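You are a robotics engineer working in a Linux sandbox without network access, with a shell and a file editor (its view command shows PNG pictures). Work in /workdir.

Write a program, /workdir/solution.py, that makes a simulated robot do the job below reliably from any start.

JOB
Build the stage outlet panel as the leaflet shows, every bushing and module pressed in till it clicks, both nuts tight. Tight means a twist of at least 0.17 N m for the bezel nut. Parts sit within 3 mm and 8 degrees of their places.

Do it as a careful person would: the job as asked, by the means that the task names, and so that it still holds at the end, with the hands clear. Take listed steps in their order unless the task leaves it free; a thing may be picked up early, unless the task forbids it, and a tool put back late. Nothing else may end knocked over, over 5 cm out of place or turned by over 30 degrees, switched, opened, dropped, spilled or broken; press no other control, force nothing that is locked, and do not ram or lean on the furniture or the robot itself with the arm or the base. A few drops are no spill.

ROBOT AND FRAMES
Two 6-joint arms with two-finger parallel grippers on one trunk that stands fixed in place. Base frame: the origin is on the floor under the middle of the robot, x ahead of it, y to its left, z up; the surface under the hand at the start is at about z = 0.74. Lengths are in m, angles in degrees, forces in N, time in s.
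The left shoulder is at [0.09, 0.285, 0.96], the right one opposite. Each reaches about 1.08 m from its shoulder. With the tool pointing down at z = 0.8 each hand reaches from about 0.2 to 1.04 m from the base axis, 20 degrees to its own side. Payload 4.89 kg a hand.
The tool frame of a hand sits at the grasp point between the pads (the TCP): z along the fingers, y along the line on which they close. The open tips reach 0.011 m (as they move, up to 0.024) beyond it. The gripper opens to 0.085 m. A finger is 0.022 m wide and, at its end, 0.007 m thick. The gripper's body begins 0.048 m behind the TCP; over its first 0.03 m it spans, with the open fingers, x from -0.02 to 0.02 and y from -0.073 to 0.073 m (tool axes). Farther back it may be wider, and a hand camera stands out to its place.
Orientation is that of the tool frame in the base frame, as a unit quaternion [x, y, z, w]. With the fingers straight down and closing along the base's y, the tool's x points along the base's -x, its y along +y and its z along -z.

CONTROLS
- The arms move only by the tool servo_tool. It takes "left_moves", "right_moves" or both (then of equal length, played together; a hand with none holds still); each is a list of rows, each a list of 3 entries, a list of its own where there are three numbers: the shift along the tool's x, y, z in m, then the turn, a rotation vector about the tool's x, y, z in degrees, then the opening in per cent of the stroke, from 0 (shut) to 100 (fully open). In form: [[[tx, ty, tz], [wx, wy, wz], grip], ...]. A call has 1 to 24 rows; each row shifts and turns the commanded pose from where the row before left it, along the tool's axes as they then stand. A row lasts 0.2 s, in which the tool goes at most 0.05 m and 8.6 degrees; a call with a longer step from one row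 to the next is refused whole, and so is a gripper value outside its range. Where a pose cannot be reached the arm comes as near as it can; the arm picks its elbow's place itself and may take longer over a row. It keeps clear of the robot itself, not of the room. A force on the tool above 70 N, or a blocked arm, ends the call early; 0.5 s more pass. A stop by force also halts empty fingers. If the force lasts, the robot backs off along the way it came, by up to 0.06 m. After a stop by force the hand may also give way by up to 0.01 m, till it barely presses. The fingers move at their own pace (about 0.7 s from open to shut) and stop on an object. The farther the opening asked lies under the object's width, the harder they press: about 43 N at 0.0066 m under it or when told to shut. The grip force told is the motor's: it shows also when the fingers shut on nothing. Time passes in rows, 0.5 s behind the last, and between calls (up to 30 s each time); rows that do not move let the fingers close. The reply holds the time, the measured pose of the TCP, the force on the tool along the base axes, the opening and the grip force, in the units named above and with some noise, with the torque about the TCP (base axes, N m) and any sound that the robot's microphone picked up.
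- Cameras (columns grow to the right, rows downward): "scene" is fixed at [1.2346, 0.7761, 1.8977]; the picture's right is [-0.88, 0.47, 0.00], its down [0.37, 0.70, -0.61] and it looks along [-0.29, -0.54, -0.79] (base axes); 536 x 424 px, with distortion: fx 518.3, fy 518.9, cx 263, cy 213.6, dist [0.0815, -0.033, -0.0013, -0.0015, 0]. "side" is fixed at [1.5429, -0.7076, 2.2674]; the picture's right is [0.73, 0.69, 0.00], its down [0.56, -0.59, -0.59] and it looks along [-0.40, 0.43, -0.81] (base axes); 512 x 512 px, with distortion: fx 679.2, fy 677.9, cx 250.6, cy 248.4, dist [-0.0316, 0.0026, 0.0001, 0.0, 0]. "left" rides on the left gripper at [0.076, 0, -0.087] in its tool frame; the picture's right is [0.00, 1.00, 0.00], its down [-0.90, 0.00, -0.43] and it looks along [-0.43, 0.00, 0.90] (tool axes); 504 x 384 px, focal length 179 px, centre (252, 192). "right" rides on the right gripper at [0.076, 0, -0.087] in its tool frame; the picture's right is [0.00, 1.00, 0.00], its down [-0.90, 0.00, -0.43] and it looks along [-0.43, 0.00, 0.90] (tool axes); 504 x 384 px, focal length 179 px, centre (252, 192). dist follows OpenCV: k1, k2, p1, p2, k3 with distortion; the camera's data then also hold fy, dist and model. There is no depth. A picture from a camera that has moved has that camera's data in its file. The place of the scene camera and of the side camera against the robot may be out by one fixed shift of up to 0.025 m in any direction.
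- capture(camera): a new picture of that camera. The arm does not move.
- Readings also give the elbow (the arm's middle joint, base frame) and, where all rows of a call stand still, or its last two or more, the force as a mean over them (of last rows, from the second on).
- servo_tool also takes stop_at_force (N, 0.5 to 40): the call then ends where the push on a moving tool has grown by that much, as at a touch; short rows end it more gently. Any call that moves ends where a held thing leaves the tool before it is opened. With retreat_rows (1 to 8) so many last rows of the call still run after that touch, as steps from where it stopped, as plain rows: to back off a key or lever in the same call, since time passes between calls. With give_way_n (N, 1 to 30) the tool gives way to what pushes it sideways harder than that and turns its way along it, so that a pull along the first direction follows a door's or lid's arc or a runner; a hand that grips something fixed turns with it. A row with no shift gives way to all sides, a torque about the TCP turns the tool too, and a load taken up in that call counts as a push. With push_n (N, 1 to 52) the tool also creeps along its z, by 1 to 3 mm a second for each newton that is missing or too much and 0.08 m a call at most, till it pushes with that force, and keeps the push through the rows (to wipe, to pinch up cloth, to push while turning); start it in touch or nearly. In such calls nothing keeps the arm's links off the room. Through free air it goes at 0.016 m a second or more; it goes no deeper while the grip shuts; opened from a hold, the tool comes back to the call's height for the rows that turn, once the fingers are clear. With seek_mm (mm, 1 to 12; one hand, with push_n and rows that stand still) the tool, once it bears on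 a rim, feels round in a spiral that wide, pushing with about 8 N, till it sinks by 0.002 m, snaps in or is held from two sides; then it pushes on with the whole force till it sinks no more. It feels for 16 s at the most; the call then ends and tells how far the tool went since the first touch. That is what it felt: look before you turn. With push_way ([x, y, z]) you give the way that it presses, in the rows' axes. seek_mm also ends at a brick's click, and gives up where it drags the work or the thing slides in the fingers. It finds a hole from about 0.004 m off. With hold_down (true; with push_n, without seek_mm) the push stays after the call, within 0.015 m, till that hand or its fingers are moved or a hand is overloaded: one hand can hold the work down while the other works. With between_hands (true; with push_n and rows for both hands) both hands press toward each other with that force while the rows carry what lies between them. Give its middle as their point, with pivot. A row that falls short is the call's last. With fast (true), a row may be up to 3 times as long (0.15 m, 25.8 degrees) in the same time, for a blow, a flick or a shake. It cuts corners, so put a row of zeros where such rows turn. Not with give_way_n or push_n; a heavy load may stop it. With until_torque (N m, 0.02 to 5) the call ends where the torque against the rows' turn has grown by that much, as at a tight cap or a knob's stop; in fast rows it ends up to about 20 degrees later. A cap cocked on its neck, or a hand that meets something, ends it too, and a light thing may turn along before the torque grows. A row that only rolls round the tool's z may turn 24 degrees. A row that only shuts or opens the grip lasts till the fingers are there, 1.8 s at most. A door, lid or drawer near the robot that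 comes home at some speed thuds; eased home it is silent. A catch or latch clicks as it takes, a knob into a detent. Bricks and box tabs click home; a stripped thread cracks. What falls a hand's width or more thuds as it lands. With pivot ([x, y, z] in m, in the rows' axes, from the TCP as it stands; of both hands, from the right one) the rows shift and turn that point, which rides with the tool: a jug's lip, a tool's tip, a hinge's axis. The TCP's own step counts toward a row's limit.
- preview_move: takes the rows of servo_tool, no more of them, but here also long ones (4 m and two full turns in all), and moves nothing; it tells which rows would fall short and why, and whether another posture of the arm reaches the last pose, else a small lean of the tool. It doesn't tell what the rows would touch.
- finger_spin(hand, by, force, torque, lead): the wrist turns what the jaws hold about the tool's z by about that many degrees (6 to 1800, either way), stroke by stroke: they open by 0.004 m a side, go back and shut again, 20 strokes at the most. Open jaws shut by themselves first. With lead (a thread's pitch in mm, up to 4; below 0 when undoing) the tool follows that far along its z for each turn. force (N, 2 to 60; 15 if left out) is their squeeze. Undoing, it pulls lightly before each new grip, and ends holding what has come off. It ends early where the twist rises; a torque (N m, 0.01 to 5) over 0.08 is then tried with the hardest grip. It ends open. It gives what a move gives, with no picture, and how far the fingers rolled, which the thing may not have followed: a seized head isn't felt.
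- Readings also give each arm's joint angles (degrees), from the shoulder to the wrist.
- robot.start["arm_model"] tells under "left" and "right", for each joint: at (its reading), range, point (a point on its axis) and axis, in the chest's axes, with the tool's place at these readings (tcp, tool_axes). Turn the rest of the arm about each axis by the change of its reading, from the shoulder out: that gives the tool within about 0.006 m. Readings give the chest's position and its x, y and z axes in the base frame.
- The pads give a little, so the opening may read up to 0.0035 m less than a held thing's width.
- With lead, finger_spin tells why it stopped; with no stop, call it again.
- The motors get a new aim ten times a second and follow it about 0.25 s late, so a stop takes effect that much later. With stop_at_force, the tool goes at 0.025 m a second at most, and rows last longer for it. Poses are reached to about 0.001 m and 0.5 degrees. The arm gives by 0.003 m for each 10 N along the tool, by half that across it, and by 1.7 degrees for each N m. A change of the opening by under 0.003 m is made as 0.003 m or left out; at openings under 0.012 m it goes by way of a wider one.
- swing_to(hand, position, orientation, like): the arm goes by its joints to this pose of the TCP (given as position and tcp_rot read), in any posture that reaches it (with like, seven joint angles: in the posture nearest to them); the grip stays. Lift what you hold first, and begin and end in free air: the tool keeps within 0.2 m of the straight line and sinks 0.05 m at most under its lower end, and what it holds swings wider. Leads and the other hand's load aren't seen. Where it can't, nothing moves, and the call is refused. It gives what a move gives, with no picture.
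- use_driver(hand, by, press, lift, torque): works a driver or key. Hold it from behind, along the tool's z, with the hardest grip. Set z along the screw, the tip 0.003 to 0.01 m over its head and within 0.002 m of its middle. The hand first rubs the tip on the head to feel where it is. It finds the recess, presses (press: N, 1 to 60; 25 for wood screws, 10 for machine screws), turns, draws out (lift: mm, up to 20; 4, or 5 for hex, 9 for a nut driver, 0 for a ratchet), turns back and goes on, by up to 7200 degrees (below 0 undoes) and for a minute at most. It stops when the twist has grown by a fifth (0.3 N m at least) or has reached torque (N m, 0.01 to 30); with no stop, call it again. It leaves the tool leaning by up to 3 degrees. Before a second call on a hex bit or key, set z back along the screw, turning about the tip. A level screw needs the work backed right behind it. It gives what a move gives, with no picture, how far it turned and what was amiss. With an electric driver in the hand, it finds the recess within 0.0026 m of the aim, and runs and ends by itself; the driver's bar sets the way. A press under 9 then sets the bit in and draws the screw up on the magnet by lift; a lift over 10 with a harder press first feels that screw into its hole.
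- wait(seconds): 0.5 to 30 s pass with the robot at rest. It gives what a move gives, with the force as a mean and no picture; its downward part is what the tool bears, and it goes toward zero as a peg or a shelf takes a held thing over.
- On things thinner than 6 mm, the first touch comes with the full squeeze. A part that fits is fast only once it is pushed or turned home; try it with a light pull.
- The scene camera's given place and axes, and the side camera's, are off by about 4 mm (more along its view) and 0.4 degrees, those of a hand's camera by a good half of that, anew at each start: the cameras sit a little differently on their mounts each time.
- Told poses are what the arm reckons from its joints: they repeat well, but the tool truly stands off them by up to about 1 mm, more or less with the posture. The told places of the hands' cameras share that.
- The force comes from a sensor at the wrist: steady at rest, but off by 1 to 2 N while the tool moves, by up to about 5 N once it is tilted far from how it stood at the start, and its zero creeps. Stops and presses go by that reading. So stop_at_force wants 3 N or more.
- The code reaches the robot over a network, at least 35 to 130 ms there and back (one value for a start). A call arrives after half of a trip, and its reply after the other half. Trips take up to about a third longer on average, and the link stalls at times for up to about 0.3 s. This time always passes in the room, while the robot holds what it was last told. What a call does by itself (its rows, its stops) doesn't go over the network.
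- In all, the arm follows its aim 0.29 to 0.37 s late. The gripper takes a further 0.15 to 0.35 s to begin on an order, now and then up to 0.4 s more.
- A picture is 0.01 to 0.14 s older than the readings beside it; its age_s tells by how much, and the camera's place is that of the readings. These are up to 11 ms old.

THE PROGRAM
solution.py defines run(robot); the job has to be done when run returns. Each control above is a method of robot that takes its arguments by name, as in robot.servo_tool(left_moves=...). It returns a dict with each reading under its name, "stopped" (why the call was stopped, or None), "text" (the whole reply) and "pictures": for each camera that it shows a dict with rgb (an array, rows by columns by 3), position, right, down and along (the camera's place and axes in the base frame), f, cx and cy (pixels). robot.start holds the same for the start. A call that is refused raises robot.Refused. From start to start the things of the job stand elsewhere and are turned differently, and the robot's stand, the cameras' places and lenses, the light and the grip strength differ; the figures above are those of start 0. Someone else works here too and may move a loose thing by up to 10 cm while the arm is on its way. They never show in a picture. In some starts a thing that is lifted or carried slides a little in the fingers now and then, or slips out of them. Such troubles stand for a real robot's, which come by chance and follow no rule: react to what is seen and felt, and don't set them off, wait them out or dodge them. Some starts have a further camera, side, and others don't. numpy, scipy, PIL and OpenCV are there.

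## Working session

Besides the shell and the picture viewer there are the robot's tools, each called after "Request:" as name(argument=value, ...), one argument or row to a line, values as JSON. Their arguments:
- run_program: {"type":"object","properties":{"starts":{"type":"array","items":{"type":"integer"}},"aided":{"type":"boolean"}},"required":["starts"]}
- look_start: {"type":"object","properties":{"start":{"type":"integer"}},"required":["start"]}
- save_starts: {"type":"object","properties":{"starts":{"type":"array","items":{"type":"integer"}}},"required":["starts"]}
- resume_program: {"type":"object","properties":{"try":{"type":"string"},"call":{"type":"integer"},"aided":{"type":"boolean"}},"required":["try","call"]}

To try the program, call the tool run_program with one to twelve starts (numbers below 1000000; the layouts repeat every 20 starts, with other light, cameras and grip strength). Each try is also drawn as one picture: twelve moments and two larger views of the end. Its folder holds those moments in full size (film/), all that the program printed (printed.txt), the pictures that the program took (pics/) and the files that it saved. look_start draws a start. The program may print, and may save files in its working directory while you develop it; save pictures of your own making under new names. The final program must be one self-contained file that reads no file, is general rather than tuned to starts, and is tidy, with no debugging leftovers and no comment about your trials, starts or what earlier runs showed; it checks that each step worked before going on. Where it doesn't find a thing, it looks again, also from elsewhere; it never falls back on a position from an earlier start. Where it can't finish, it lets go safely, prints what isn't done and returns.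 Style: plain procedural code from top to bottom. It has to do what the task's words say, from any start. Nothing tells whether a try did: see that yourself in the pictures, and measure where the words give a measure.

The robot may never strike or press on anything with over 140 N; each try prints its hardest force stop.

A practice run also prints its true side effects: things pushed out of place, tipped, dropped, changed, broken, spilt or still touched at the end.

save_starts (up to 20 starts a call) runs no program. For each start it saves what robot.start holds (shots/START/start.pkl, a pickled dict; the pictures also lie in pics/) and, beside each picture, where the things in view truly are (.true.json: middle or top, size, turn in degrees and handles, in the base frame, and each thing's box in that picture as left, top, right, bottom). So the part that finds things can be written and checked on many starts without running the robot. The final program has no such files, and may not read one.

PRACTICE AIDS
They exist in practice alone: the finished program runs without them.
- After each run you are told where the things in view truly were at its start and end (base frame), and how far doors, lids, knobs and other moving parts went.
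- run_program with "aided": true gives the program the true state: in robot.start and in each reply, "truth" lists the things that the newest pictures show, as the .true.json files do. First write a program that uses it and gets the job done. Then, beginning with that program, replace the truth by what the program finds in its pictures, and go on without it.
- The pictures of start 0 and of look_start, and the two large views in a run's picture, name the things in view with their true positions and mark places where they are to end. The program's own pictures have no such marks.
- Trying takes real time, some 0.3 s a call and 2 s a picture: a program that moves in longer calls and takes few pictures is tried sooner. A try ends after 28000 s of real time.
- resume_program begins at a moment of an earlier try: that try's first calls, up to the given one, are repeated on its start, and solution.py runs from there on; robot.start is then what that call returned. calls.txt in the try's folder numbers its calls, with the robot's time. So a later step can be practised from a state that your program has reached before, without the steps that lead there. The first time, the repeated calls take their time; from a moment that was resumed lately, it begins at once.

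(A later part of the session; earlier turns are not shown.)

```bash
cd /workdir && cat src/60_planning.py
```

```text
# ------------------------------------------------------------------ planning

def things(kind):
    return [thing for thing in state["things"] if thing["kind"] == kind]


def all_but(*skipped):
    return [thing for thing in state["things"] if all(thing is not other for other in skipped)]


def loose():
    """The parts that are neither built in nor in the hand."""
    return [t for t in state["things"] if t["kind"] in COUNTS and not t.get("placed") and t is not state["held"]]


def around(thing):
    """The models and poses of the things near one."""
    return [(MODELS[t["kind"]], t["pose"]) for t in all_but(thing) if norm((t["pose"] - thing["pose"])[:3, 3]) < 200]


def room(points, *skipped):
    """How far the points keep from the table and from everything known on it, up to 30."""
    gap = min(30, points[:, 2].min() - state["table"])
    for thing in all_but(*skipped):
        model = MODELS[thing["kind"]]
        local = apply(inv(thing["pose"]), points)
        bounds = np.max([[abs(p[5]) + p[1] / 2, abs(p[6]) + p[2] / 2, p[4]] for p in model], axis=0) + max(gap, 0)
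        near = (abs(local[:, :2]) < bounds[:2]).all(1) & (local[:, 2] < bounds[2])
        if near.any():
            gap = min(gap, distance(model, thing["pose"], points[near]).min())
    return gap


def strain(hand, pose, cramped=False):
    """How awkward a pose is for the arm; infinite where it is out of reach or too near the table, leaflet or box.

    Cramped poses, for a part that can be reached in no other way, may use up the margins at a high cost.
    """
    bearing, stretch, links = arm_posture(hand, pose)
    turn = abs(tool_coordinates(hand, pose)[3] - bearing)
    used = max((stretch - 808) / 4, (state["table"] + 25 - min(b[2] - radius for _, b, radius in links)) / 18)
    if used > cramped or turn > 165:
        return np.inf
    gap, points = 99, np.linspace([link[0] for link in links], [link[1] for link in links], 20).reshape(-1, 3)
    for kind, model in (("leaflet", MODELS["leaflet"]), ("box", [block(140, 220, 0, RIM)])):
        for thing in things(kind):
            gap = min(gap, (distance(model, thing["pose"], points).reshape(20, -1) - [link[2] for link in links]).min())
    used = max(used, (12 - gap) / 14)
    if used > cramped:
        return np.inf
    if used > 0:
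        return 100 + 100 * used
    return 2 * ramp(stretch, 760, 808) + 3 * ramp(gap, 68, 20) + 6 * ramp(gap, 20, 12) + ramp(turn, 60, 165)


def lifting_strain(hand, pose, lift):
    """The strain of taking a thing in a pose. It has to be lifted by 30, and it is better if it can be by more."""
    low = strain(hand, pose, cramped=True)
    worst = max(low, strain(hand, raised(pose, 30), cramped=True)) if low < np.inf else low
    return worst if worst > 100 else (low + min(20, strain(hand, raised(pose, max(30, lift))))) / 2


def has_tumbled(kind, pose):
    return kind in TUMBLES and tilt_of(pose) > 15


def lies_flat(kind, pose):
    return kind == "strip" and tilt_of(pose) > 38


def is_overturned(kind, pose):
    return "plate" in kind and tilt_of(pose) > 120


def holds(kind, pose, to_pass_on=False):
    """The ways to hold a thing that lies in a pose, as (the tool's pose in the thing's frame, width)."""
    _, length, breadth, neck, top = MODELS[kind][0][:5]
    places = [(frame((x, y, z), yaw), width) for x, y, z, yaw, width in HOLDS[kind]]
    # A pitched pad reaches lowest at one corner, so that corner is brought nearer to the middle.
    pitches = sorted([*np.linspace(-62, 62, 17), -58, 58], key=abs)
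    shifts = [(pitch, np.clip(pitch / 4, -5, 5)) for pitch in pitches] + [(0, -7.5), (0, 7.5)]
    options = [((11 - abs(shift)) * np.sin(np.radians(abs(pitch))), pitch, shift, 0) for pitch, shift in shifts]
    if lies_flat(kind, pose):
        face = twist([0, 0, top / 2, -90 * np.sign(pose[2, 1]), 0, 0])
        xs = (-53, 53, -43, 43) if to_pass_on else range(-36, 37, 9)
        rolls = 0, -np.degrees(np.arcsin(face[2, 1])), -8, 8, -16, 16, -24, 24
        places = [(face @ twist([x, 0, 0, roll, 0, 0]) @ frame((0, 0, -0.5 - abs(roll) / 3), yaw),
                   top - roll ** 2 / 250) for x, yaw, roll in product(xs, (0, 180), rolls)]
        # Only a pad's corner reaches low enough for so thin an edge.
        options = [option for option in options if abs(option[1]) > 10]
    elif is_overturned(kind, pose):
        places = [(tilted(180) @ frame((x, 0, -top - 5), yaw), breadth) for x in (-55, 55) for yaw in (0, 180)]
    elif has_tumbled(kind, pose):
        places = [(frame((0, 0, (neck + top) / 2), yaw), width) for width, yaw in {length: 90, breadth: 0}.items()]
        places += [(twist([0, 0, top / 2, 90 * s, 0, 0]), top) for s in BOTH if abs(pose[2, 2]) < 0.3]
        options = [(0, pitch, shift, 3 * (abs(pitch) < 120)) for shift in (0, -6, 6) for pitch in range(-180, 180, 15)]
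    return [(place @ tool_pose(0, 0, level, 0, pitch) @ frame((-shift, 0, depth - fingertip(width))), width)
            for level, pitch, shift, depth in options for place, width in places]


def hold_cost(hand, thing, pose, hold):
    """The cost of a hold on a thing that lies in a pose, and the best of the poses that are alike."""
    grasp, width = hold
    key = hand, id(thing), pose.tobytes(), grasp.tobytes()
    if key not in state["costs"]:
        best = np.inf, pose
        for turn in (SAME_SHAPE if has_tumbled(thing["kind"], thing["pose"]) else ALIKE).get(thing["kind"], [0]):
            at = pose @ turned(turn) @ grasp
            # The fingers point downward, close about level and hold no thing near its lower end.
            if at[2, 2] > -0.45 or abs(at[2, 1]) > 0.6 or at[2, 3] < pose[2, 3] - 30:
                continue
            lean = 180 - tilt_of(at)
            cost = lean / 15 + ramp(lean, 45, 60) + 10 * abs(at[2, 1]) + 2 * (width > 50)
            if cost < best[0]:
                cost += lifting_strain(hand, at, state["table"] + STUD_TOP + 15 - pose[2, 3])
            if cost < best[0]:
                points = apply(raised(at, 3), hand_skin(width + 5))
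                gap, lowest = room(points, thing), state["table"] + (1.5 if lies_flat(thing["kind"], pose) else 3)
                cost += np.inf if gap < 1 or points[:, 2].min() < lowest else 4 * ramp(gap, 4, 1)
            if cost < best[0]:
                best = cost, pose @ turned(turn)
        state["costs"][key] = best
    return state["costs"][key]


def plan_carry(thing, start, end, upright=False, bound=np.inf):
    """The best hand and hold to take a thing from one pose to another, if any costs less than the bound."""
    best = {"cost": np.inf}
    for hold in holds(thing["kind"], start, to_pass_on=end is start):
        for hand in SIDE:
            lean = sum(180 - tilt_of(pose @ hold[0]) for pose in (start, end) if tilt_of(pose) < 5)
            if lean / 15 < bound and not (upright and lean > 5):
                early, here = hold_cost(hand, thing, start, hold)
                if early < bound:
                    late, there = hold_cost(hand, thing, end, hold)
                    if early + late < bound:
                        bound = early + late - 0.2
                        best = {"cost": early + late, "hand": hand, "hold": hold, "start": here, "end": there}
    return best


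def resting(thing, spot, turn):
    """The pose of a thing that lies on the table, turned as given, with its middle at a spot."""
    points = apply(turn, skin(MODELS[thing["kind"]], 2.0))
    return frame([*(spot - middle_of(MODELS[thing["kind"]], turn)[:2]), state["table"] - points[:, 2].min()]) @ turn


def free_spots(thing, margin=18, pull=2.0):
    """Places on the table where a thing can be set down: first those near to it and, by the pull, to the box."""
    box, half = things("box")[0]["pose"][:2, 3], np.array(MODELS[thing["kind"]][0][1:3]) / 2
    others = np.vstack([apply(t["pose"], skin(MODELS[t["kind"]], 8.0)) for t in all_but(thing)])
    others = others[others[:, 2] < state["table"] + 60, :2]
    spots = [box + (x, y) for x in range(-180, 60, 30) for y in range(-560, 561, 40)]
    spots = [spot for spot in spots if (abs(others - spot) - np.maximum(half, 20)).max(1).min() > margin
             and is_vacant(thing["kind"], frame((*spot, state["table"])), thing)]
    return sorted(spots, key=lambda spot: norm(spot - thing["pose"][:2, 3]) + pull * norm(spot - box))[:40:2]


def is_vacant(kind, pose, skip=None):
    """Whether no other known thing takes up that part of the table."""
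    points = apply(pose, skin(MODELS[kind][:1], 5.0) * [0.7, 0.7, 1])
    for other in all_but(skip):
        prism = MODELS[other["kind"]][0]
        flat = frame(other["pose"][:3, 3], yaw_of(other["pose"]))
        if prism_distance(prism[:3] + (-99, 199) + prism[5:], apply(inv(flat), points)).min() < 0:
            return False
    return True


def plan_righting(thing):
    """A carry that stands a fallen thing up, or lays it on its side for that, or at least takes it into the open."""
    kind, start, roomy = thing["kind"], thing["pose"], free_spots(thing, 90, 0.5)[:3]

    def stops(spots, yaws, tilt, rolls):
        return [resting(thing, spot, turned(yaw) @ tilted(tilt) @ turned(roll))
                for spot, yaw, roll in product(spots, yaws, rolls)]

    if kind in TUMBLES:
        rolls = (0,) if is_round(kind) else (0, 90)
        standing = stops(free_spots(thing, 45, 0.5)[:2] + roomy, (0,), 0, rolls)
        lying = stops(roomy, (180, 90, -90), TUMBLES[kind][0], rolls)
    else:
        # A plate is stood on one end, leaning so that it tips onto its feet, away from the table's nearer end.
        roomy, lying = free_spots(thing, 60, 0.5)[:4], []
        standing = [stop for spot in roomy for side in [np.copysign(1, spot[1])]
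                    for stop in stops([spot + (0, 30 * side)], (90 * side,), 76, (0, 180))]
        standing += stops(roomy, (180,), 76, (0, 180))
    as_is = [resting(thing, spot, turned(yaw) @ start) for spot in roomy for yaw in range(0, 360, 60)]

    def first_good(pose, ends):
        best = {"cost": np.inf}
        for end in ends:
            carry = plan_carry(thing, pose, end, bound=best["cost"] - 1)
            if carry["cost"] < np.inf and (ends is not lying or first_good(end, standing)["cost"] < 13):
                best = carry
            if best["cost"] < 12:
                break
        return best

    best = first_good(start, standing)
    for ends, bearable in ((lying, 15), (as_is, 22)):
        if best["cost"] > bearable:
            best = min(best, first_good(start, ends), key=lambda carry: carry["cost"])
    return best


def plan_hand_over(giver, slant, goal):
    """How to offer the held strip in a slanting pose: the giver's pose, the taker's hold and the strip's last pose."""
    strip, taker, options = state["held"], OTHER[giver], []
    offers = [slant @ turned(yaw) @ flip @ inv(strip["in hand"]) for yaw in (0, 180)
              for flip in (np.eye(4), twist([0, 0, MODELS["strip"][0][4], 180, 0, 0]))]
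    for (grasp, width), x in product(holds("strip", goal), range(-36, 37, 12)):
        hold = frame((x, 0, 0)) @ grasp, width
        cost, end = hold_cost(taker, strip, goal, hold)
        cost += strain(taker, slant @ hold[0]) + abs(x) / 20
        swept = np.vstack([apply(slant @ frame((0, 0, up)) @ hold[0], hand_skin(16)) for up in (0, 25, 50)])
        for offer in offers:
            if offer[2, 2] < 0:
                gap = distance(gripper(opening_of(giver) + 10), offer, swept).min()
                options.append((cost + strain(giver, offer) + 20 * ramp(gap, 12, 0), offer, hold, end))
    return min(options, key=lambda option: option[0])[1:]


def plan_drag(thing):
    """The shifts along the table that bring a thing into the open and within easy reach, the best first."""
    points, options = apply(thing["pose"], skin(MODELS[thing["kind"]], 4.0)), []
    steps = skyline(2, thing) - points[:, 2].min()
    space = np.minimum(4 * distance_transform_edt((steps < 7) & (steps > -20)), 40)
    for bearing, length in product(np.radians(range(0, 360, 30)), (15, 30, 50, 70)):
        shift = length * np.array([np.cos(bearing), np.sin(bearing), 0])
        blocked = min(room(points + part * shift + [0, 0, 3], thing) for part in np.linspace(0.2, 1, 9)) <= 0
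        middle = points.mean(0) + shift
        stretch, hand = min((arm_posture(hand, tool_pose(*middle))[1], hand) for hand in SIDE)
        effort = min(strain(hand, tool_pose(*middle, 0, lean, -lean * SIDE[hand])) for lean in (0, 15, 30))
        if length == 15 or not blocked:
            cost = length / 8 - space[cells_of(points + shift)].mean() + 50 * blocked
            options.append((cost + max(0, stretch - 800) / 2 + 2 * min(effort, 12), shift))
    return [shift for _, shift in sorted(options, key=lambda option: option[0])]


def touches(thing, point, opening):
    """The hands and poses that bring the fingertips to a point on a thing or astride it, the easiest first."""
    options, skipped = [], [thing] if opening < 20 else []
    for hand, yaw, pitch in product(SIDE, range(0, 360, 15), range(-50, 51, 10)):
        at = frame(point, yaw) @ tool_pose(0, 0, 0, 0, pitch) @ frame((-11 * np.sign(pitch), 0, -fingertip(opening)))
        options.append((strain(hand, at) + strain(hand, raised(at, 50)) + abs(pitch) / 5, hand, at))
    for cost, hand, at in sorted(options, key=lambda option: option[0]):
        if cost < np.inf and room(apply(at, hand_skin(opening)), *skipped) > 1.5:
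            yield hand, at


def plan(thing, goal):
    """The next carry on a thing's way to its goal, and whether it ends there."""
    if has_tumbled(thing["kind"], thing["pose"]) or is_overturned(thing["kind"], thing["pose"]):
        return plan_righting(thing), False
    if lies_flat(thing["kind"], thing["pose"]):
        best = direct = plan_carry(thing, thing["pose"], thing["pose"])
        for spot in free_spots(thing, 40)[:6] if direct["cost"] == np.inf else []:
            stop = raised(resting(thing, spot, thing["pose"]), 4)
            best = min(best, plan_carry(thing, thing["pose"], stop), key=lambda carry: carry["cost"])
        return best, best is direct
    upright = thing["kind"] == "nut"
    best = direct = plan_carry(thing, thing["pose"], goal, upright)
    cost = direct["cost"]
    for spot in free_spots(thing) if cost > 10 else []:
        stop = resting(thing, spot, turned(yaw_of(goal)))
        first = plan_carry(thing, thing["pose"], stop, bound=cost - 2)
        if first["cost"] < np.inf:
            rest = plan_carry(thing, stop, goal, upright, cost - 2 - first["cost"])["cost"]
            if first["cost"] + 2 + min(rest, 100) < cost:
                best, cost = first, first["cost"] + 2 + min(rest, 100)
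    return best, best is direct


def skyline(margin, *skipped):
    """A map in steps of 4 of how high the things on the table stand, each grown by the margin."""
    heights = np.full((400, 500), state["table"] + margin)
    for thing in all_but(*skipped):
        for prism in MODELS[thing["kind"]]:
            if prism[7] in ("solid", "plain"):
                cells = cells_of(apply(thing["pose"], skin([prism], 20.0)))
                low, high = np.clip([np.min(cells, axis=1) - 8, np.max(cells, axis=1) + 9], 0, heights.shape)
                i, j = np.mgrid[low[0]:high[0], low[1]:high[1]].reshape(2, -1)
                tops = apply(inv(thing["pose"]), np.c_[4 * i, 4 * j - 1000, np.full(len(i), 1500)])
                enter, leave = crossing(prism, tops, np.tile(-1500 * thing["pose"][2, :3], (len(i), 1)), margin)
                heights[i, j] = np.maximum(heights[i, j], np.where(enter < leave, 1500 * (1 - enter), 0))
    return heights


def cells_of(points):
    return tuple(np.clip(np.rint((points[:, :2] + [0, 1000]) / 4).astype(int), 0, (399, 499)).T)


def height_over(heights, points):
    """How far points keep over a skyline."""
    return (points[:, 2] - heights[cells_of(points)]).min()


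def route(hand, stations, points, heights):
    """Poses through the stations that clear the skyline: low with a thing in the hand, else in one arch."""
    step, turn = (12, 5) if state["held"] else (25, 8)
    poses = stations[:1]
    for start, end in zip(stations, stations[1:]):
        poses += between(hand, start, end, step, turn)[1:]
    own = np.array([pose[2, 3] for pose in poses])
    levels = own - [height_over(heights, apply(pose, points)) for pose in poses]
    if state["held"]:
        levels = grey_closing(grey_dilation(levels, 3), 7)
    else:
        levels = np.maximum(own, grey_dilation(levels, 3))
        levels = np.minimum(np.maximum.accumulate(levels), np.maximum.accumulate(levels[::-1])[::-1])
    cramped = any(strain(hand, raised(poses[end], up)) == np.inf for end in (0, -1) for up in (0, 30))
    for floor in state["table"] + np.arange(0, 400, 15):
        way = [raised(pose, max(level, floor) - pose[2, 3]) for pose, level in zip(poses, levels)]
        if floor > levels.min() - 15 and all(strain(hand, pose, cramped) < np.inf for pose in way[1:-1]):
            return way
    return None


def way_to(hand, goal, opening):
    """Poses that take the tool to a goal clear of everything on the table, or None."""
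    start, held = state["aim"][hand], state["held"]
    points = np.vstack([hand_skin(opening_of(hand)), hand_skin(opening or opening_of(hand))])
    span, detours = goal[:3, 3] - start[:3, 3], [[]]
    heights = skyline(min(10 if held else 16, 3 + 0.15 * norm(span[:2]) + 20 * norm((goal - start)[:3, :3])), held)
    if held:
        points = np.vstack([points, apply(held["in hand"], skin(MODELS[held["kind"]], 4.0))])
        half = (tool_coordinates(hand, start) + tool_coordinates(hand, goal)) / 2
        detours += [[tool_pose(*(half + np.r_[along * span[:2] + aside * span[1::-1] * [1, -1], 0, 0, 0, 0]))]
                    for along in (-0.2, 0.1, 0.4) for aside in (-0.5, -0.3, -0.15, 0.15, 0.3, 0.5)
                    if norm(span[:2]) > 60]

    def risk(way):
        cramp = max([100] + [strain(hand, pose, cramped=True) for pose in way[1:-1]])
        return cramp, sum(15 + apply(pose, points)[:, 2].min() - state["table"] for pose in way)

    ways = [way for way in (route(hand, [start, *via, goal], points, heights) for via in detours) if way]
    if ways:
        return min(ways, key=risk)
    return route(hand, [start, tool_pose(790, 220 * SIDE[hand], max(start[2, 3], goal[2, 3])), goal], points, heights)


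def travel(hand, goal, opening=None):
    """Takes the tool to a pose by a clear way, with the other arm parked."""
    if state["active"] not in (hand, None):
        park(state["active"])
    state["active"] = hand
    way = way_to(hand, goal, opening)
    if not way:
        raise RuntimeError("the %s arm has no clear way" % hand)
    step = 3 if strain(hand, goal) == np.inf else 20 if state["held"] else 45
    stopped = move(hand, *way, goal, opening=opening, step=step, still=2)
    settle(hand)
    if stopped or norm(tool(hand)[:3, 3] - goal[:3, 3]) > 6:
        raise RuntimeError("the %s arm did not get where it was sent" % hand)


def stand_back(hand):
    """Takes a hand that has helped the active one back to its rest."""
    if norm(tool(hand)[:3, 3] - rest_pose(hand)[:3, 3]) > 20:
        move(hand, state["aim"][hand] @ frame((0, 0, -90)), rest_pose(hand), step=25, still=2)
        settle(hand)


def park(hand):
    state["active"] = hand
    travel(hand, rest_pose(hand))
    state["active"] = None
```

View /workdir/runs/037_start50/film.png

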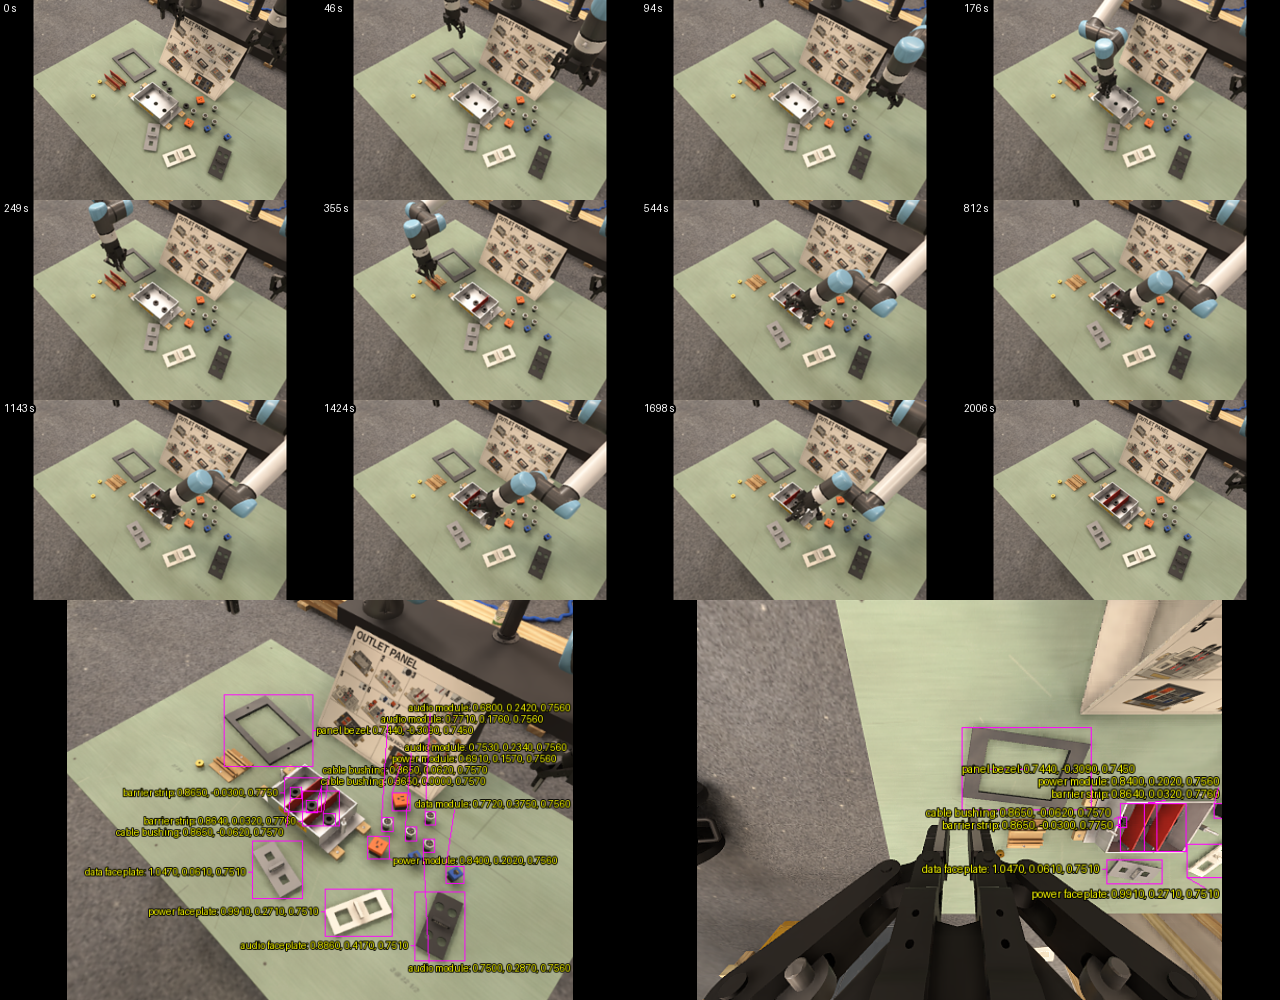

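```bash
cd /workdir && cat src/80_handling.py src/90_job.py
```

```text
# ------------------------------------------------------------------ handling

def viewpoint(hand, at, thing, opening):
    """A pose like the one given from which the camera looks along the fingers at the thing."""
    middle = apply(inv(at) @ thing["pose"], [0, 0, MODELS[thing["kind"]][0][4]])
    for shift in (76, 55, 35, 15, 0):
        for back in max(40, size_of(thing["kind"]) - 40) + np.arange(0, 100, 15):
            pose = at @ frame(middle - [shift, 0, back])
            in_reach = strain(hand, pose) + strain(hand, raised(pose, 20)) < np.inf
            if in_reach and room(apply(pose, hand_skin(opening))) > 10:
                return pose
    return raised(at, 40)


def clear_opening(thing, at, width):
    """An opening that frees a thing and leaves the fingers room."""
    for extra in (16 if has_tumbled(thing["kind"], thing["pose"]) else 10, 7):
        if room(apply(raised(at, 3), hand_skin(width + extra)), thing) > 3:
            return max(13, width + extra)
    return max(13, width + 4.5)


def pick(thing, hand, hold):
    """Takes a thing and lifts it a little. Gives False if it faces another way than planned."""
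    kind, (grasp, width) = thing["kind"], hold
    opening = clear_opening(thing, thing["pose"] @ grasp, width)
    travel(hand, viewpoint(hand, thing["pose"] @ grasp, thing, opening), opening)
    views = [examine(hand, thing)]
    if kind in MARKS and not has_tumbled(kind, thing["pose"]):
        before, thing["pose"] = thing["pose"], read_face(views, kind, thing["pose"])
        if abs(yaw_of(inv(before) @ thing["pose"])) > 10:
            return False
    top = apply(thing["pose"], skin(MODELS[kind], 8.0))[:, 2].max()
    height = top - apply(thing["pose"] @ grasp, hand_skin(opening))[:, 2].min() + 6
    travel(hand, raised(thing["pose"] @ grasp, height))
    locate(thing, views + [examine(hand, thing)])
    at = thing["pose"] @ grasp
    # The fingers come down in the plane of their pads.
    move(hand, frame(height * ([0, 0, 1] - at[2, 1] * at[:3, 1])) @ at, step=10)
    # A flat strip is so low that the fingertips feel for what it lies on.
    flat = lies_flat(kind, thing["pose"])
    stopped = move(hand, raised(at, -7 * flat), step=4, still=1, stop_at_force=5 if flat else 8)
    if stopped and tool(hand)[2, 3] > at[2, 3] + 2:
        thing["astray"] = True
        raise RuntimeError("the fingers met something beside the " + kind)
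    if flat:
        move(hand, raised(tool(hand), 1.2), step=3, still=1)
    move(hand, opening=max(0, width - 9), still=2)
    if abs(opening_of(hand) - width + 1) > 3 or opening_of(hand) < 1.2:
        move(hand, opening=opening, still=2)
        thing["astray"] = True
        raise RuntimeError("the fingers missed the " + kind)
    state["held"], state["pressed"] = thing, None
    thing.update({"in hand": inv(tool(hand)) @ thing["pose"], "width": width, "taken from": thing["pose"]})
    thing.setdefault("home", thing["pose"])
    # The fingers have centred it.
    thing["in hand"][1, 3] = inv(grasp)[1, 3]
    move(hand, raised(state["aim"][hand], 10), step=5, still=1)
    settle(hand)
    check_hold(hand, 0.3)
    return True


def hand_over(giver, goal):
    """Passes a strip held by its edges to the other hand, which takes it by its faces. Gives the rest of the carry."""
    strip, taker = state["held"], OTHER[giver]
    slant = things("box")[0]["pose"] @ twist([-60, 0, 120, 45 * SIDE[giver], 0, 0])
    offer, (grasp, width), end = plan_hand_over(giver, slant, goal)
    flip = inv(offer @ strip["in hand"]) @ slant
    strip["in hand"], strip["taken from"] = strip["in hand"] @ flip, strip["taken from"] @ flip
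    travel(giver, offer)
    check_hold(giver, 0)
    pose = state["box"][taker] @ inv(state["box"][giver]) @ strip["pose"]
    move(taker, pose @ frame((0, 0, 70)) @ grasp, opening=16, still=2)
    settle(taker)
    pose = fit([look(taker)], MODELS["strip"], pose, (0.1, 2, 0, 0, 0, 1), axes=pose)[0]
    move(taker, pose @ grasp, step=6, still=1, stop_at_force=10)
    off = grasp @ inv(tool(taker)) @ pose
    move(taker, opening=0, still=2)
    taken = 1.2 < opening_of(taker) < 5 and norm(off[:3, 3]) < 6
    idle = giver if taken else taker
    if taken:
        # The pads bring the strip into their own plane.
        strip["in hand"] = inv(grasp) @ twist([off[0, 3], 0, off[2, 3], 0, np.degrees(off[0, 2]), 0])
        strip["width"], state["active"] = width, taker
    move(idle, opening=opening_of(idle) + 10, still=2)
    stand_back(idle)
    if not taken:
        raise RuntimeError("the other hand missed the strip")
    return {"hand": taker, "end": end}


def carry_to(hand, pose, **options):
    return move(hand, pose @ inv(state["held"]["in hand"]), still=1, **options)


def release(hand):
    """Opens the fingers and draws them off."""
    thing, state["held"] = state["held"], None
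    thing["pose"] = tool(hand) @ thing["in hand"]
    move(hand, opening=clear_opening(thing, tool(hand), thing["width"]), still=2)
    move(hand, raised(state["aim"][hand], 25), step=8, still=1)
    settle(hand)


def set_down(hand, pose):
    """Puts the held thing on the table."""
    thing, state["pressed"] = state["held"], None
    travel(hand, raised(pose, 24 if thing["kind"] == "strip" else 10) @ inv(thing["in hand"]))
    check_hold(hand, 0)
    carry_to(hand, raised(pose, -2), step=2, stop_at_force=5)
    move(hand, tool(hand), step=3)
    release(hand)
    thing.update(pose=pose, astray=thing["kind"] not in TUMBLES and tilt_of(pose) > 15)


def insert(hand, base, place):
    """Puts the held thing into its place on another, feeling round for it, and lets go."""
    thing = state["held"]
    kind, depth, size = thing["kind"], DEPTHS[thing["kind"]], size_of(thing["kind"])
    if base["kind"] == "box":
        base["pose"] = state["box"][hand]
    travel(hand, raised(base["pose"] @ place, depth + 10) @ inv(thing["in hand"]))
    state["pressed"] = thing
    pose, share = fit([check_hold(hand)], MODELS[base["kind"]], base["pose"], (1, 1, 0.15, 0, 0, 0.4), around(base))
    if share > 0.55:
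        base["pose"] = pose
    goal = base["pose"] @ place

    def height():
        return (tool(hand) @ thing["in hand"])[2, 3] - goal[2, 3]

    for count in range(32):
        reach, bearing = 0.42 * np.sqrt(count), 2.4 * count
        wiggle = 0 if is_round(kind) else reach * np.sin(1.7 * count) * 50 / size
        aim = goal @ frame((reach * np.cos(bearing), reach * np.sin(bearing), 0), wiggle)
        carry_to(hand, raised(aim, depth + 2), step=5)
        settle(hand)
        carry_to(hand, raised(aim, depth - 4), step=1.5)
        entered = height() < depth - 2.2
        if entered:
            carry_to(hand, raised(aim, -1), step=3, stop_at_force=10)
            if height() > 3 or kind not in TUMBLES:
                check_hold(hand, 0)
            if thing.get("clicked") or height() < 3 and tilt_of(tool(hand) @ thing["in hand"]) < 500 / size:
                if kind in CLICKING:
                    press(hand, thing, 42)
                release(hand)
                thing["pose"] = frame((*thing["pose"][:2, 3], goal[2, 3]), yaw_of(thing["pose"]))
                return locate(thing, [look(hand)])
        carry_to(hand, raised(aim, depth + 2), step=6)
        if entered or count % 4 == 0:
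            check_hold(hand)
    raise RuntimeError("the %s does not go in" % kind)


def press(hand, thing, force):
    """Pushes down bit by bit till a thing clicks, then eases off."""
    level, state["pressed"] = tool(hand)[2, 3], thing
    for _ in range(force // 4):
        if thing.get("clicked") or force_on(hand)[2] > force or tool(hand)[2, 3] < level - 5:
            break
        move(hand, raised(state["aim"][hand], -3), step=4, still=1)
    move(hand, tool(hand), step=5, still=1)


def press_home(thing):
    """Presses a thing that sits in its hole with the fingertips."""
    opening = 14 * (thing["kind"] == "bushing")
    hand, at = next(touches(thing, apply(thing["pose"], [0, 0, MODELS[thing["kind"]][0][4]]), opening), (None, None))
    if not hand:
        raise RuntimeError("there is no room to press the " + thing["kind"])
    travel(hand, raised(at, 10), opening)
    move(hand, raised(at, -2), step=2, still=1, stop_at_force=6)
    press(hand, thing, 58)
    move(hand, raised(state["aim"][hand], 25), step=8, still=1)
    if not thing.get("clicked"):
        print("The %s was pressed hard, but no click was heard." % thing["kind"])


def pull(hand, at, opening, shift):
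    """Slides a thing along: between the fingers if they come open, else under a light press of their tips."""
    travel(hand, raised(at, 40 if opening else 12), opening)
    touched = move(hand, raised(at, 0 if opening else -10), step=3, still=1, stop_at_force=5)
    if opening:
        move(hand, opening=0, still=2)
    if opening or touched:
        start = raised(tool(hand), 2 if opening else -1.5)
        move(hand, start, frame(shift) @ start, step=6, still=1, stop_at_force=20)
    if opening:
        move(hand, opening=opening, still=2)
    move(hand, raised(tool(hand), 35), step=8, still=1)


def drag(thing):
    """Draws a thing on which there is no proper hold to a better place. Tells whether it found a way to."""
    kind, model, shifts = thing["kind"], MODELS[thing["kind"]], plan_drag(thing)
    spots = [apply(thing["pose"], [x, 0, np.mean(model[0][3:5])]) for x in sorted({h[0] for h in HOLDS[kind]}, key=abs)]
    foot, heights = apply(thing["pose"], skin(model, 4.0))[:, 2].min(), skyline(5) - 5
    ahead = shifts[0] / norm(shifts[0])
    astride = [] if kind == "strip" else [(50, 14)] * ("plate" in kind) + [(50, 4), (68, 4), (85, 4)]
    grips = [(opening, np.r_[spot[:2], foot + up]) for opening, up in astride for spot in spots[:1 if up > 4 else 3]]
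    grips += [(0, np.r_[spot[:2], heights[cells_of(spot[None])]] + by * ahead) for by in (-3, 5) for spot in spots]
    for count, (opening, point) in product((6, len(shifts)), grips):
        for hand, at in touches(thing, point, opening):
            for shift in shifts[:count]:
                end = frame(shift) @ at
                if strain(hand, end) < np.inf and room(apply(end, hand_skin(opening)), thing) > 1:
                    thing["astray"] = True
                    pull(hand, at, opening, shift)
                    return True
    return False


def screw(nut, tight):
    """Runs a nut down its stud: till it is tight, or else till just over the bezel. Tells whether it got there."""
    hand = min(SIDE, key=lambda name: strain(name, tool_pose(*nut["pose"][:3, 3] + [0, 0, 30])))
    seat, done = raised(state["box"][hand] @ nut["place"], -THREAD), False
    for count in range(8):
        gap = np.clip(nut["pose"][2, 3] - seat[2, 3], 0, THREAD)
        at = tool_pose(*seat[:2, 3], seat[2, 3] + gap + HOLDS["nut"][0][2] + fingertip(22))
        if count == 0:
            travel(hand, raised(at, 20), 30)
        move(hand, at, opening=30, step=8, still=1)
        by, torque = (900, TORQUE) if tight else (np.clip(360 * (gap - 1) / PITCH, 30, 900), 0.08)
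        reply = note(state["robot"].finger_spin(hand=hand, by=float(by), force=20, torque=torque, lead=PITCH))
        state["aim"][hand], state["grip"][hand] = tool(hand), opening_of(hand) / 0.85
        view = look(hand)
        pose, share = max((fit([view], MODELS["nut"], raised(seat, z), (0.2, 0.2, 1, 0, 0, 0)) for z in (0, 2, 4, 6)),
                          key=lambda option: option[1])
        if share < 0.5 and not tight:
            nut["astray"] = True
            raise RuntimeError("the nut is not on its stud")
        nut["pose"] = pose
        done = pose[2, 3] - seat[2, 3] < 1.7 and (not tight or "rose to the torque" in str(reply["stopped"]))
        if done:
            break
    move(hand, raised(state["aim"][hand], 25), step=8, still=1)
    return done


# ------------------------------------------------------------------ the job

def is_at(thing, goal):
    """Whether a thing lies in its place, though it may not be pressed home yet."""
    kind, off = thing["kind"], inv(goal) @ thing["pose"]
    faces_right = kind in ("bushing", "nut") or abs(wrap(yaw_of(off), 180 if kind == "strip" else 360)) < 4
    return norm(off[:2, 3]) < 3 and -9 < off[2, 3] < 2.5 and tilt_of(off) < 300 / size_of(kind) and faces_right


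def mount(kind, base, place):
    """Takes one step toward having a thing of a kind in its place on another. Tells whether it is there."""
    goal, parts = base["pose"] @ place, [thing for thing in loose() if thing["kind"] == kind]
    for thing in parts:
        if thing.get("clicked") or is_at(thing, goal):
            thing["place"] = place
            if kind in CLICKING and not thing.get("clicked"):
                press_home(thing)
            thing["placed"] = kind != "nut" or screw(thing, False)
            return thing["placed"]

    def effort(part):
        way = norm(part["pose"][:3, 3] - goal[:3, 3]) / 100
        in_the_way = (abs(apply(inv(things("box")[0]["pose"]), part["pose"][:3, 3])[:2]) < (70, 95)).all()
        return way if in_the_way else way + min(plan_carry(part, part["pose"], goal)["cost"], 20) + 5

    for thing in sorted(parts, key=effort):
        carry, last = plan(thing, goal)
        if carry["cost"] < 100:
            break
    else:
        if drag(thing):
            return False
        if carry["cost"] == np.inf:
            thing["astray"] = True
            raise RuntimeError("there is no hold on the " + kind)
    thing["pose"] = carry["start"]
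    if pick(thing, carry["hand"], carry["hold"]):
        if lies_flat(thing["kind"], thing["pose"]):
            carry = hand_over(carry["hand"], goal)
        if last:
            insert(carry["hand"], base, inv(base["pose"]) @ carry["end"])
        else:
            set_down(carry["hand"], carry["end"])
    return False


def free_hand():
    """After a mishap: sets down what the hand still holds, or else draws the hand back."""
    hand, thing = state["active"], state["held"]
    if hand:
        stand_back(OTHER[hand])
    if thing:
        hold, pose = (inv(thing["in hand"]), thing["width"]), tool(hand) @ thing["in hand"]
        thing["pose"], turn = pose, pose if tilt_of(pose) > 15 else turned(yaw_of(pose))
        yaws = (0, -45, 45, -90, 90) if thing["kind"] in TUMBLES else (0,)
        stops = [resting(thing, spot, turned(yaw) @ turn) for spot in free_spots(thing) for yaw in yaws]
        options = [hold_cost(hand, thing, stop, hold) for stop in [thing["taken from"]] + stops]
        # A strip stands better in its rack than on the bare table.
        if thing["width"] < 5 and hold_cost(hand, thing, thing["home"], hold)[0] < np.inf:
            options = [hold_cost(hand, thing, thing["home"], hold)]
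        set_down(hand, min(options, key=lambda option: option[0])[1])
    elif hand:
        move(hand, raised(state["aim"][hand], 20), step=10, still=2)
        settle(hand)


def persist(step, *arguments):
    """Repeats a step till it has worked, putting mishaps right in between. Tells whether it did."""
    mishap = False
    for _ in range(24):
        try:
            state["costs"] = {}
            if mishap:
                free_hand()
            mishap = False
            for thing in loose():
                if thing.get("astray") and not thing.get("clicked"):
                    search(thing)
            if step(*arguments):
                return True
        except (RuntimeError, ValueError, cv2.error, state["robot"].Refused) as trouble:
            print("Trying again: %s." % trouble)
            mishap = True
    return False


def withdraw():
    if state["held"]:
        free_hand()
    if state["active"]:
        park(state["active"])
    return True


def build():
    """Follows the leaflet. Gives the names of the steps that are not done."""
    steps = ([("bushing", "box", (0, y, FLOOR - 8)) for y in (62, -62, 0)]
             + [("strip", "box", (0, y, FLOOR)) for y in (31, -31)]
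             + [(name + " plate", "box", (0, y, RIM - 6)) for name, y in (("data", 62), ("audio", 0), ("power", -62))]
             + [("audio module", "audio plate", (x, y, -12)) for x in (36, -36) for y in (-14.5, 14.5)]
             + [(name + " module", name + " plate", (x, 0, -12)) for name in ("data", "power") for x in (36, -36)]
             + [("bezel", "box", (0, 0, RIM + 4))]
             + [("nut", "box", (0, y, RIM + 14 + THREAD)) for y in (-110, 110)])
    found = persist(survey)
    for number, (kind, base, place) in enumerate(steps):
        if not (found and persist(mount, kind, things(base)[0], frame(place))):
            return [step[0] for step in steps[number:]] + ["tightening the nuts"]
    # One nut alone would lever the bezel up, so both are run down first; the first one tightened is checked again.
    first, second = sorted(things("nut"), key=lambda nut: -nut["pose"][1, 3])
    return [] if all(persist(screw, nut, True) for nut in (first, second, first)) else ["tightening the nuts"]


def run(robot):
    state.update({"robot": robot, "readings": dict(robot.start), "things": [], "table": 740.0, "box": {},
                  "table colour": {}, "held": None, "pressed": None, "active": None,
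                  "grip": {hand: 100.0 for hand in SIDE}, "mount": {hand: np.eye(4) for hand in SIDE}})
    state["aim"] = {hand: tool(hand) for hand in SIDE}
    missing = build()
    if not persist(withdraw):
        missing.append("taking the hands clear")
    print("Not done: %s." % ", ".join(missing) if missing else "The panel is built and both nuts are tight.")
```

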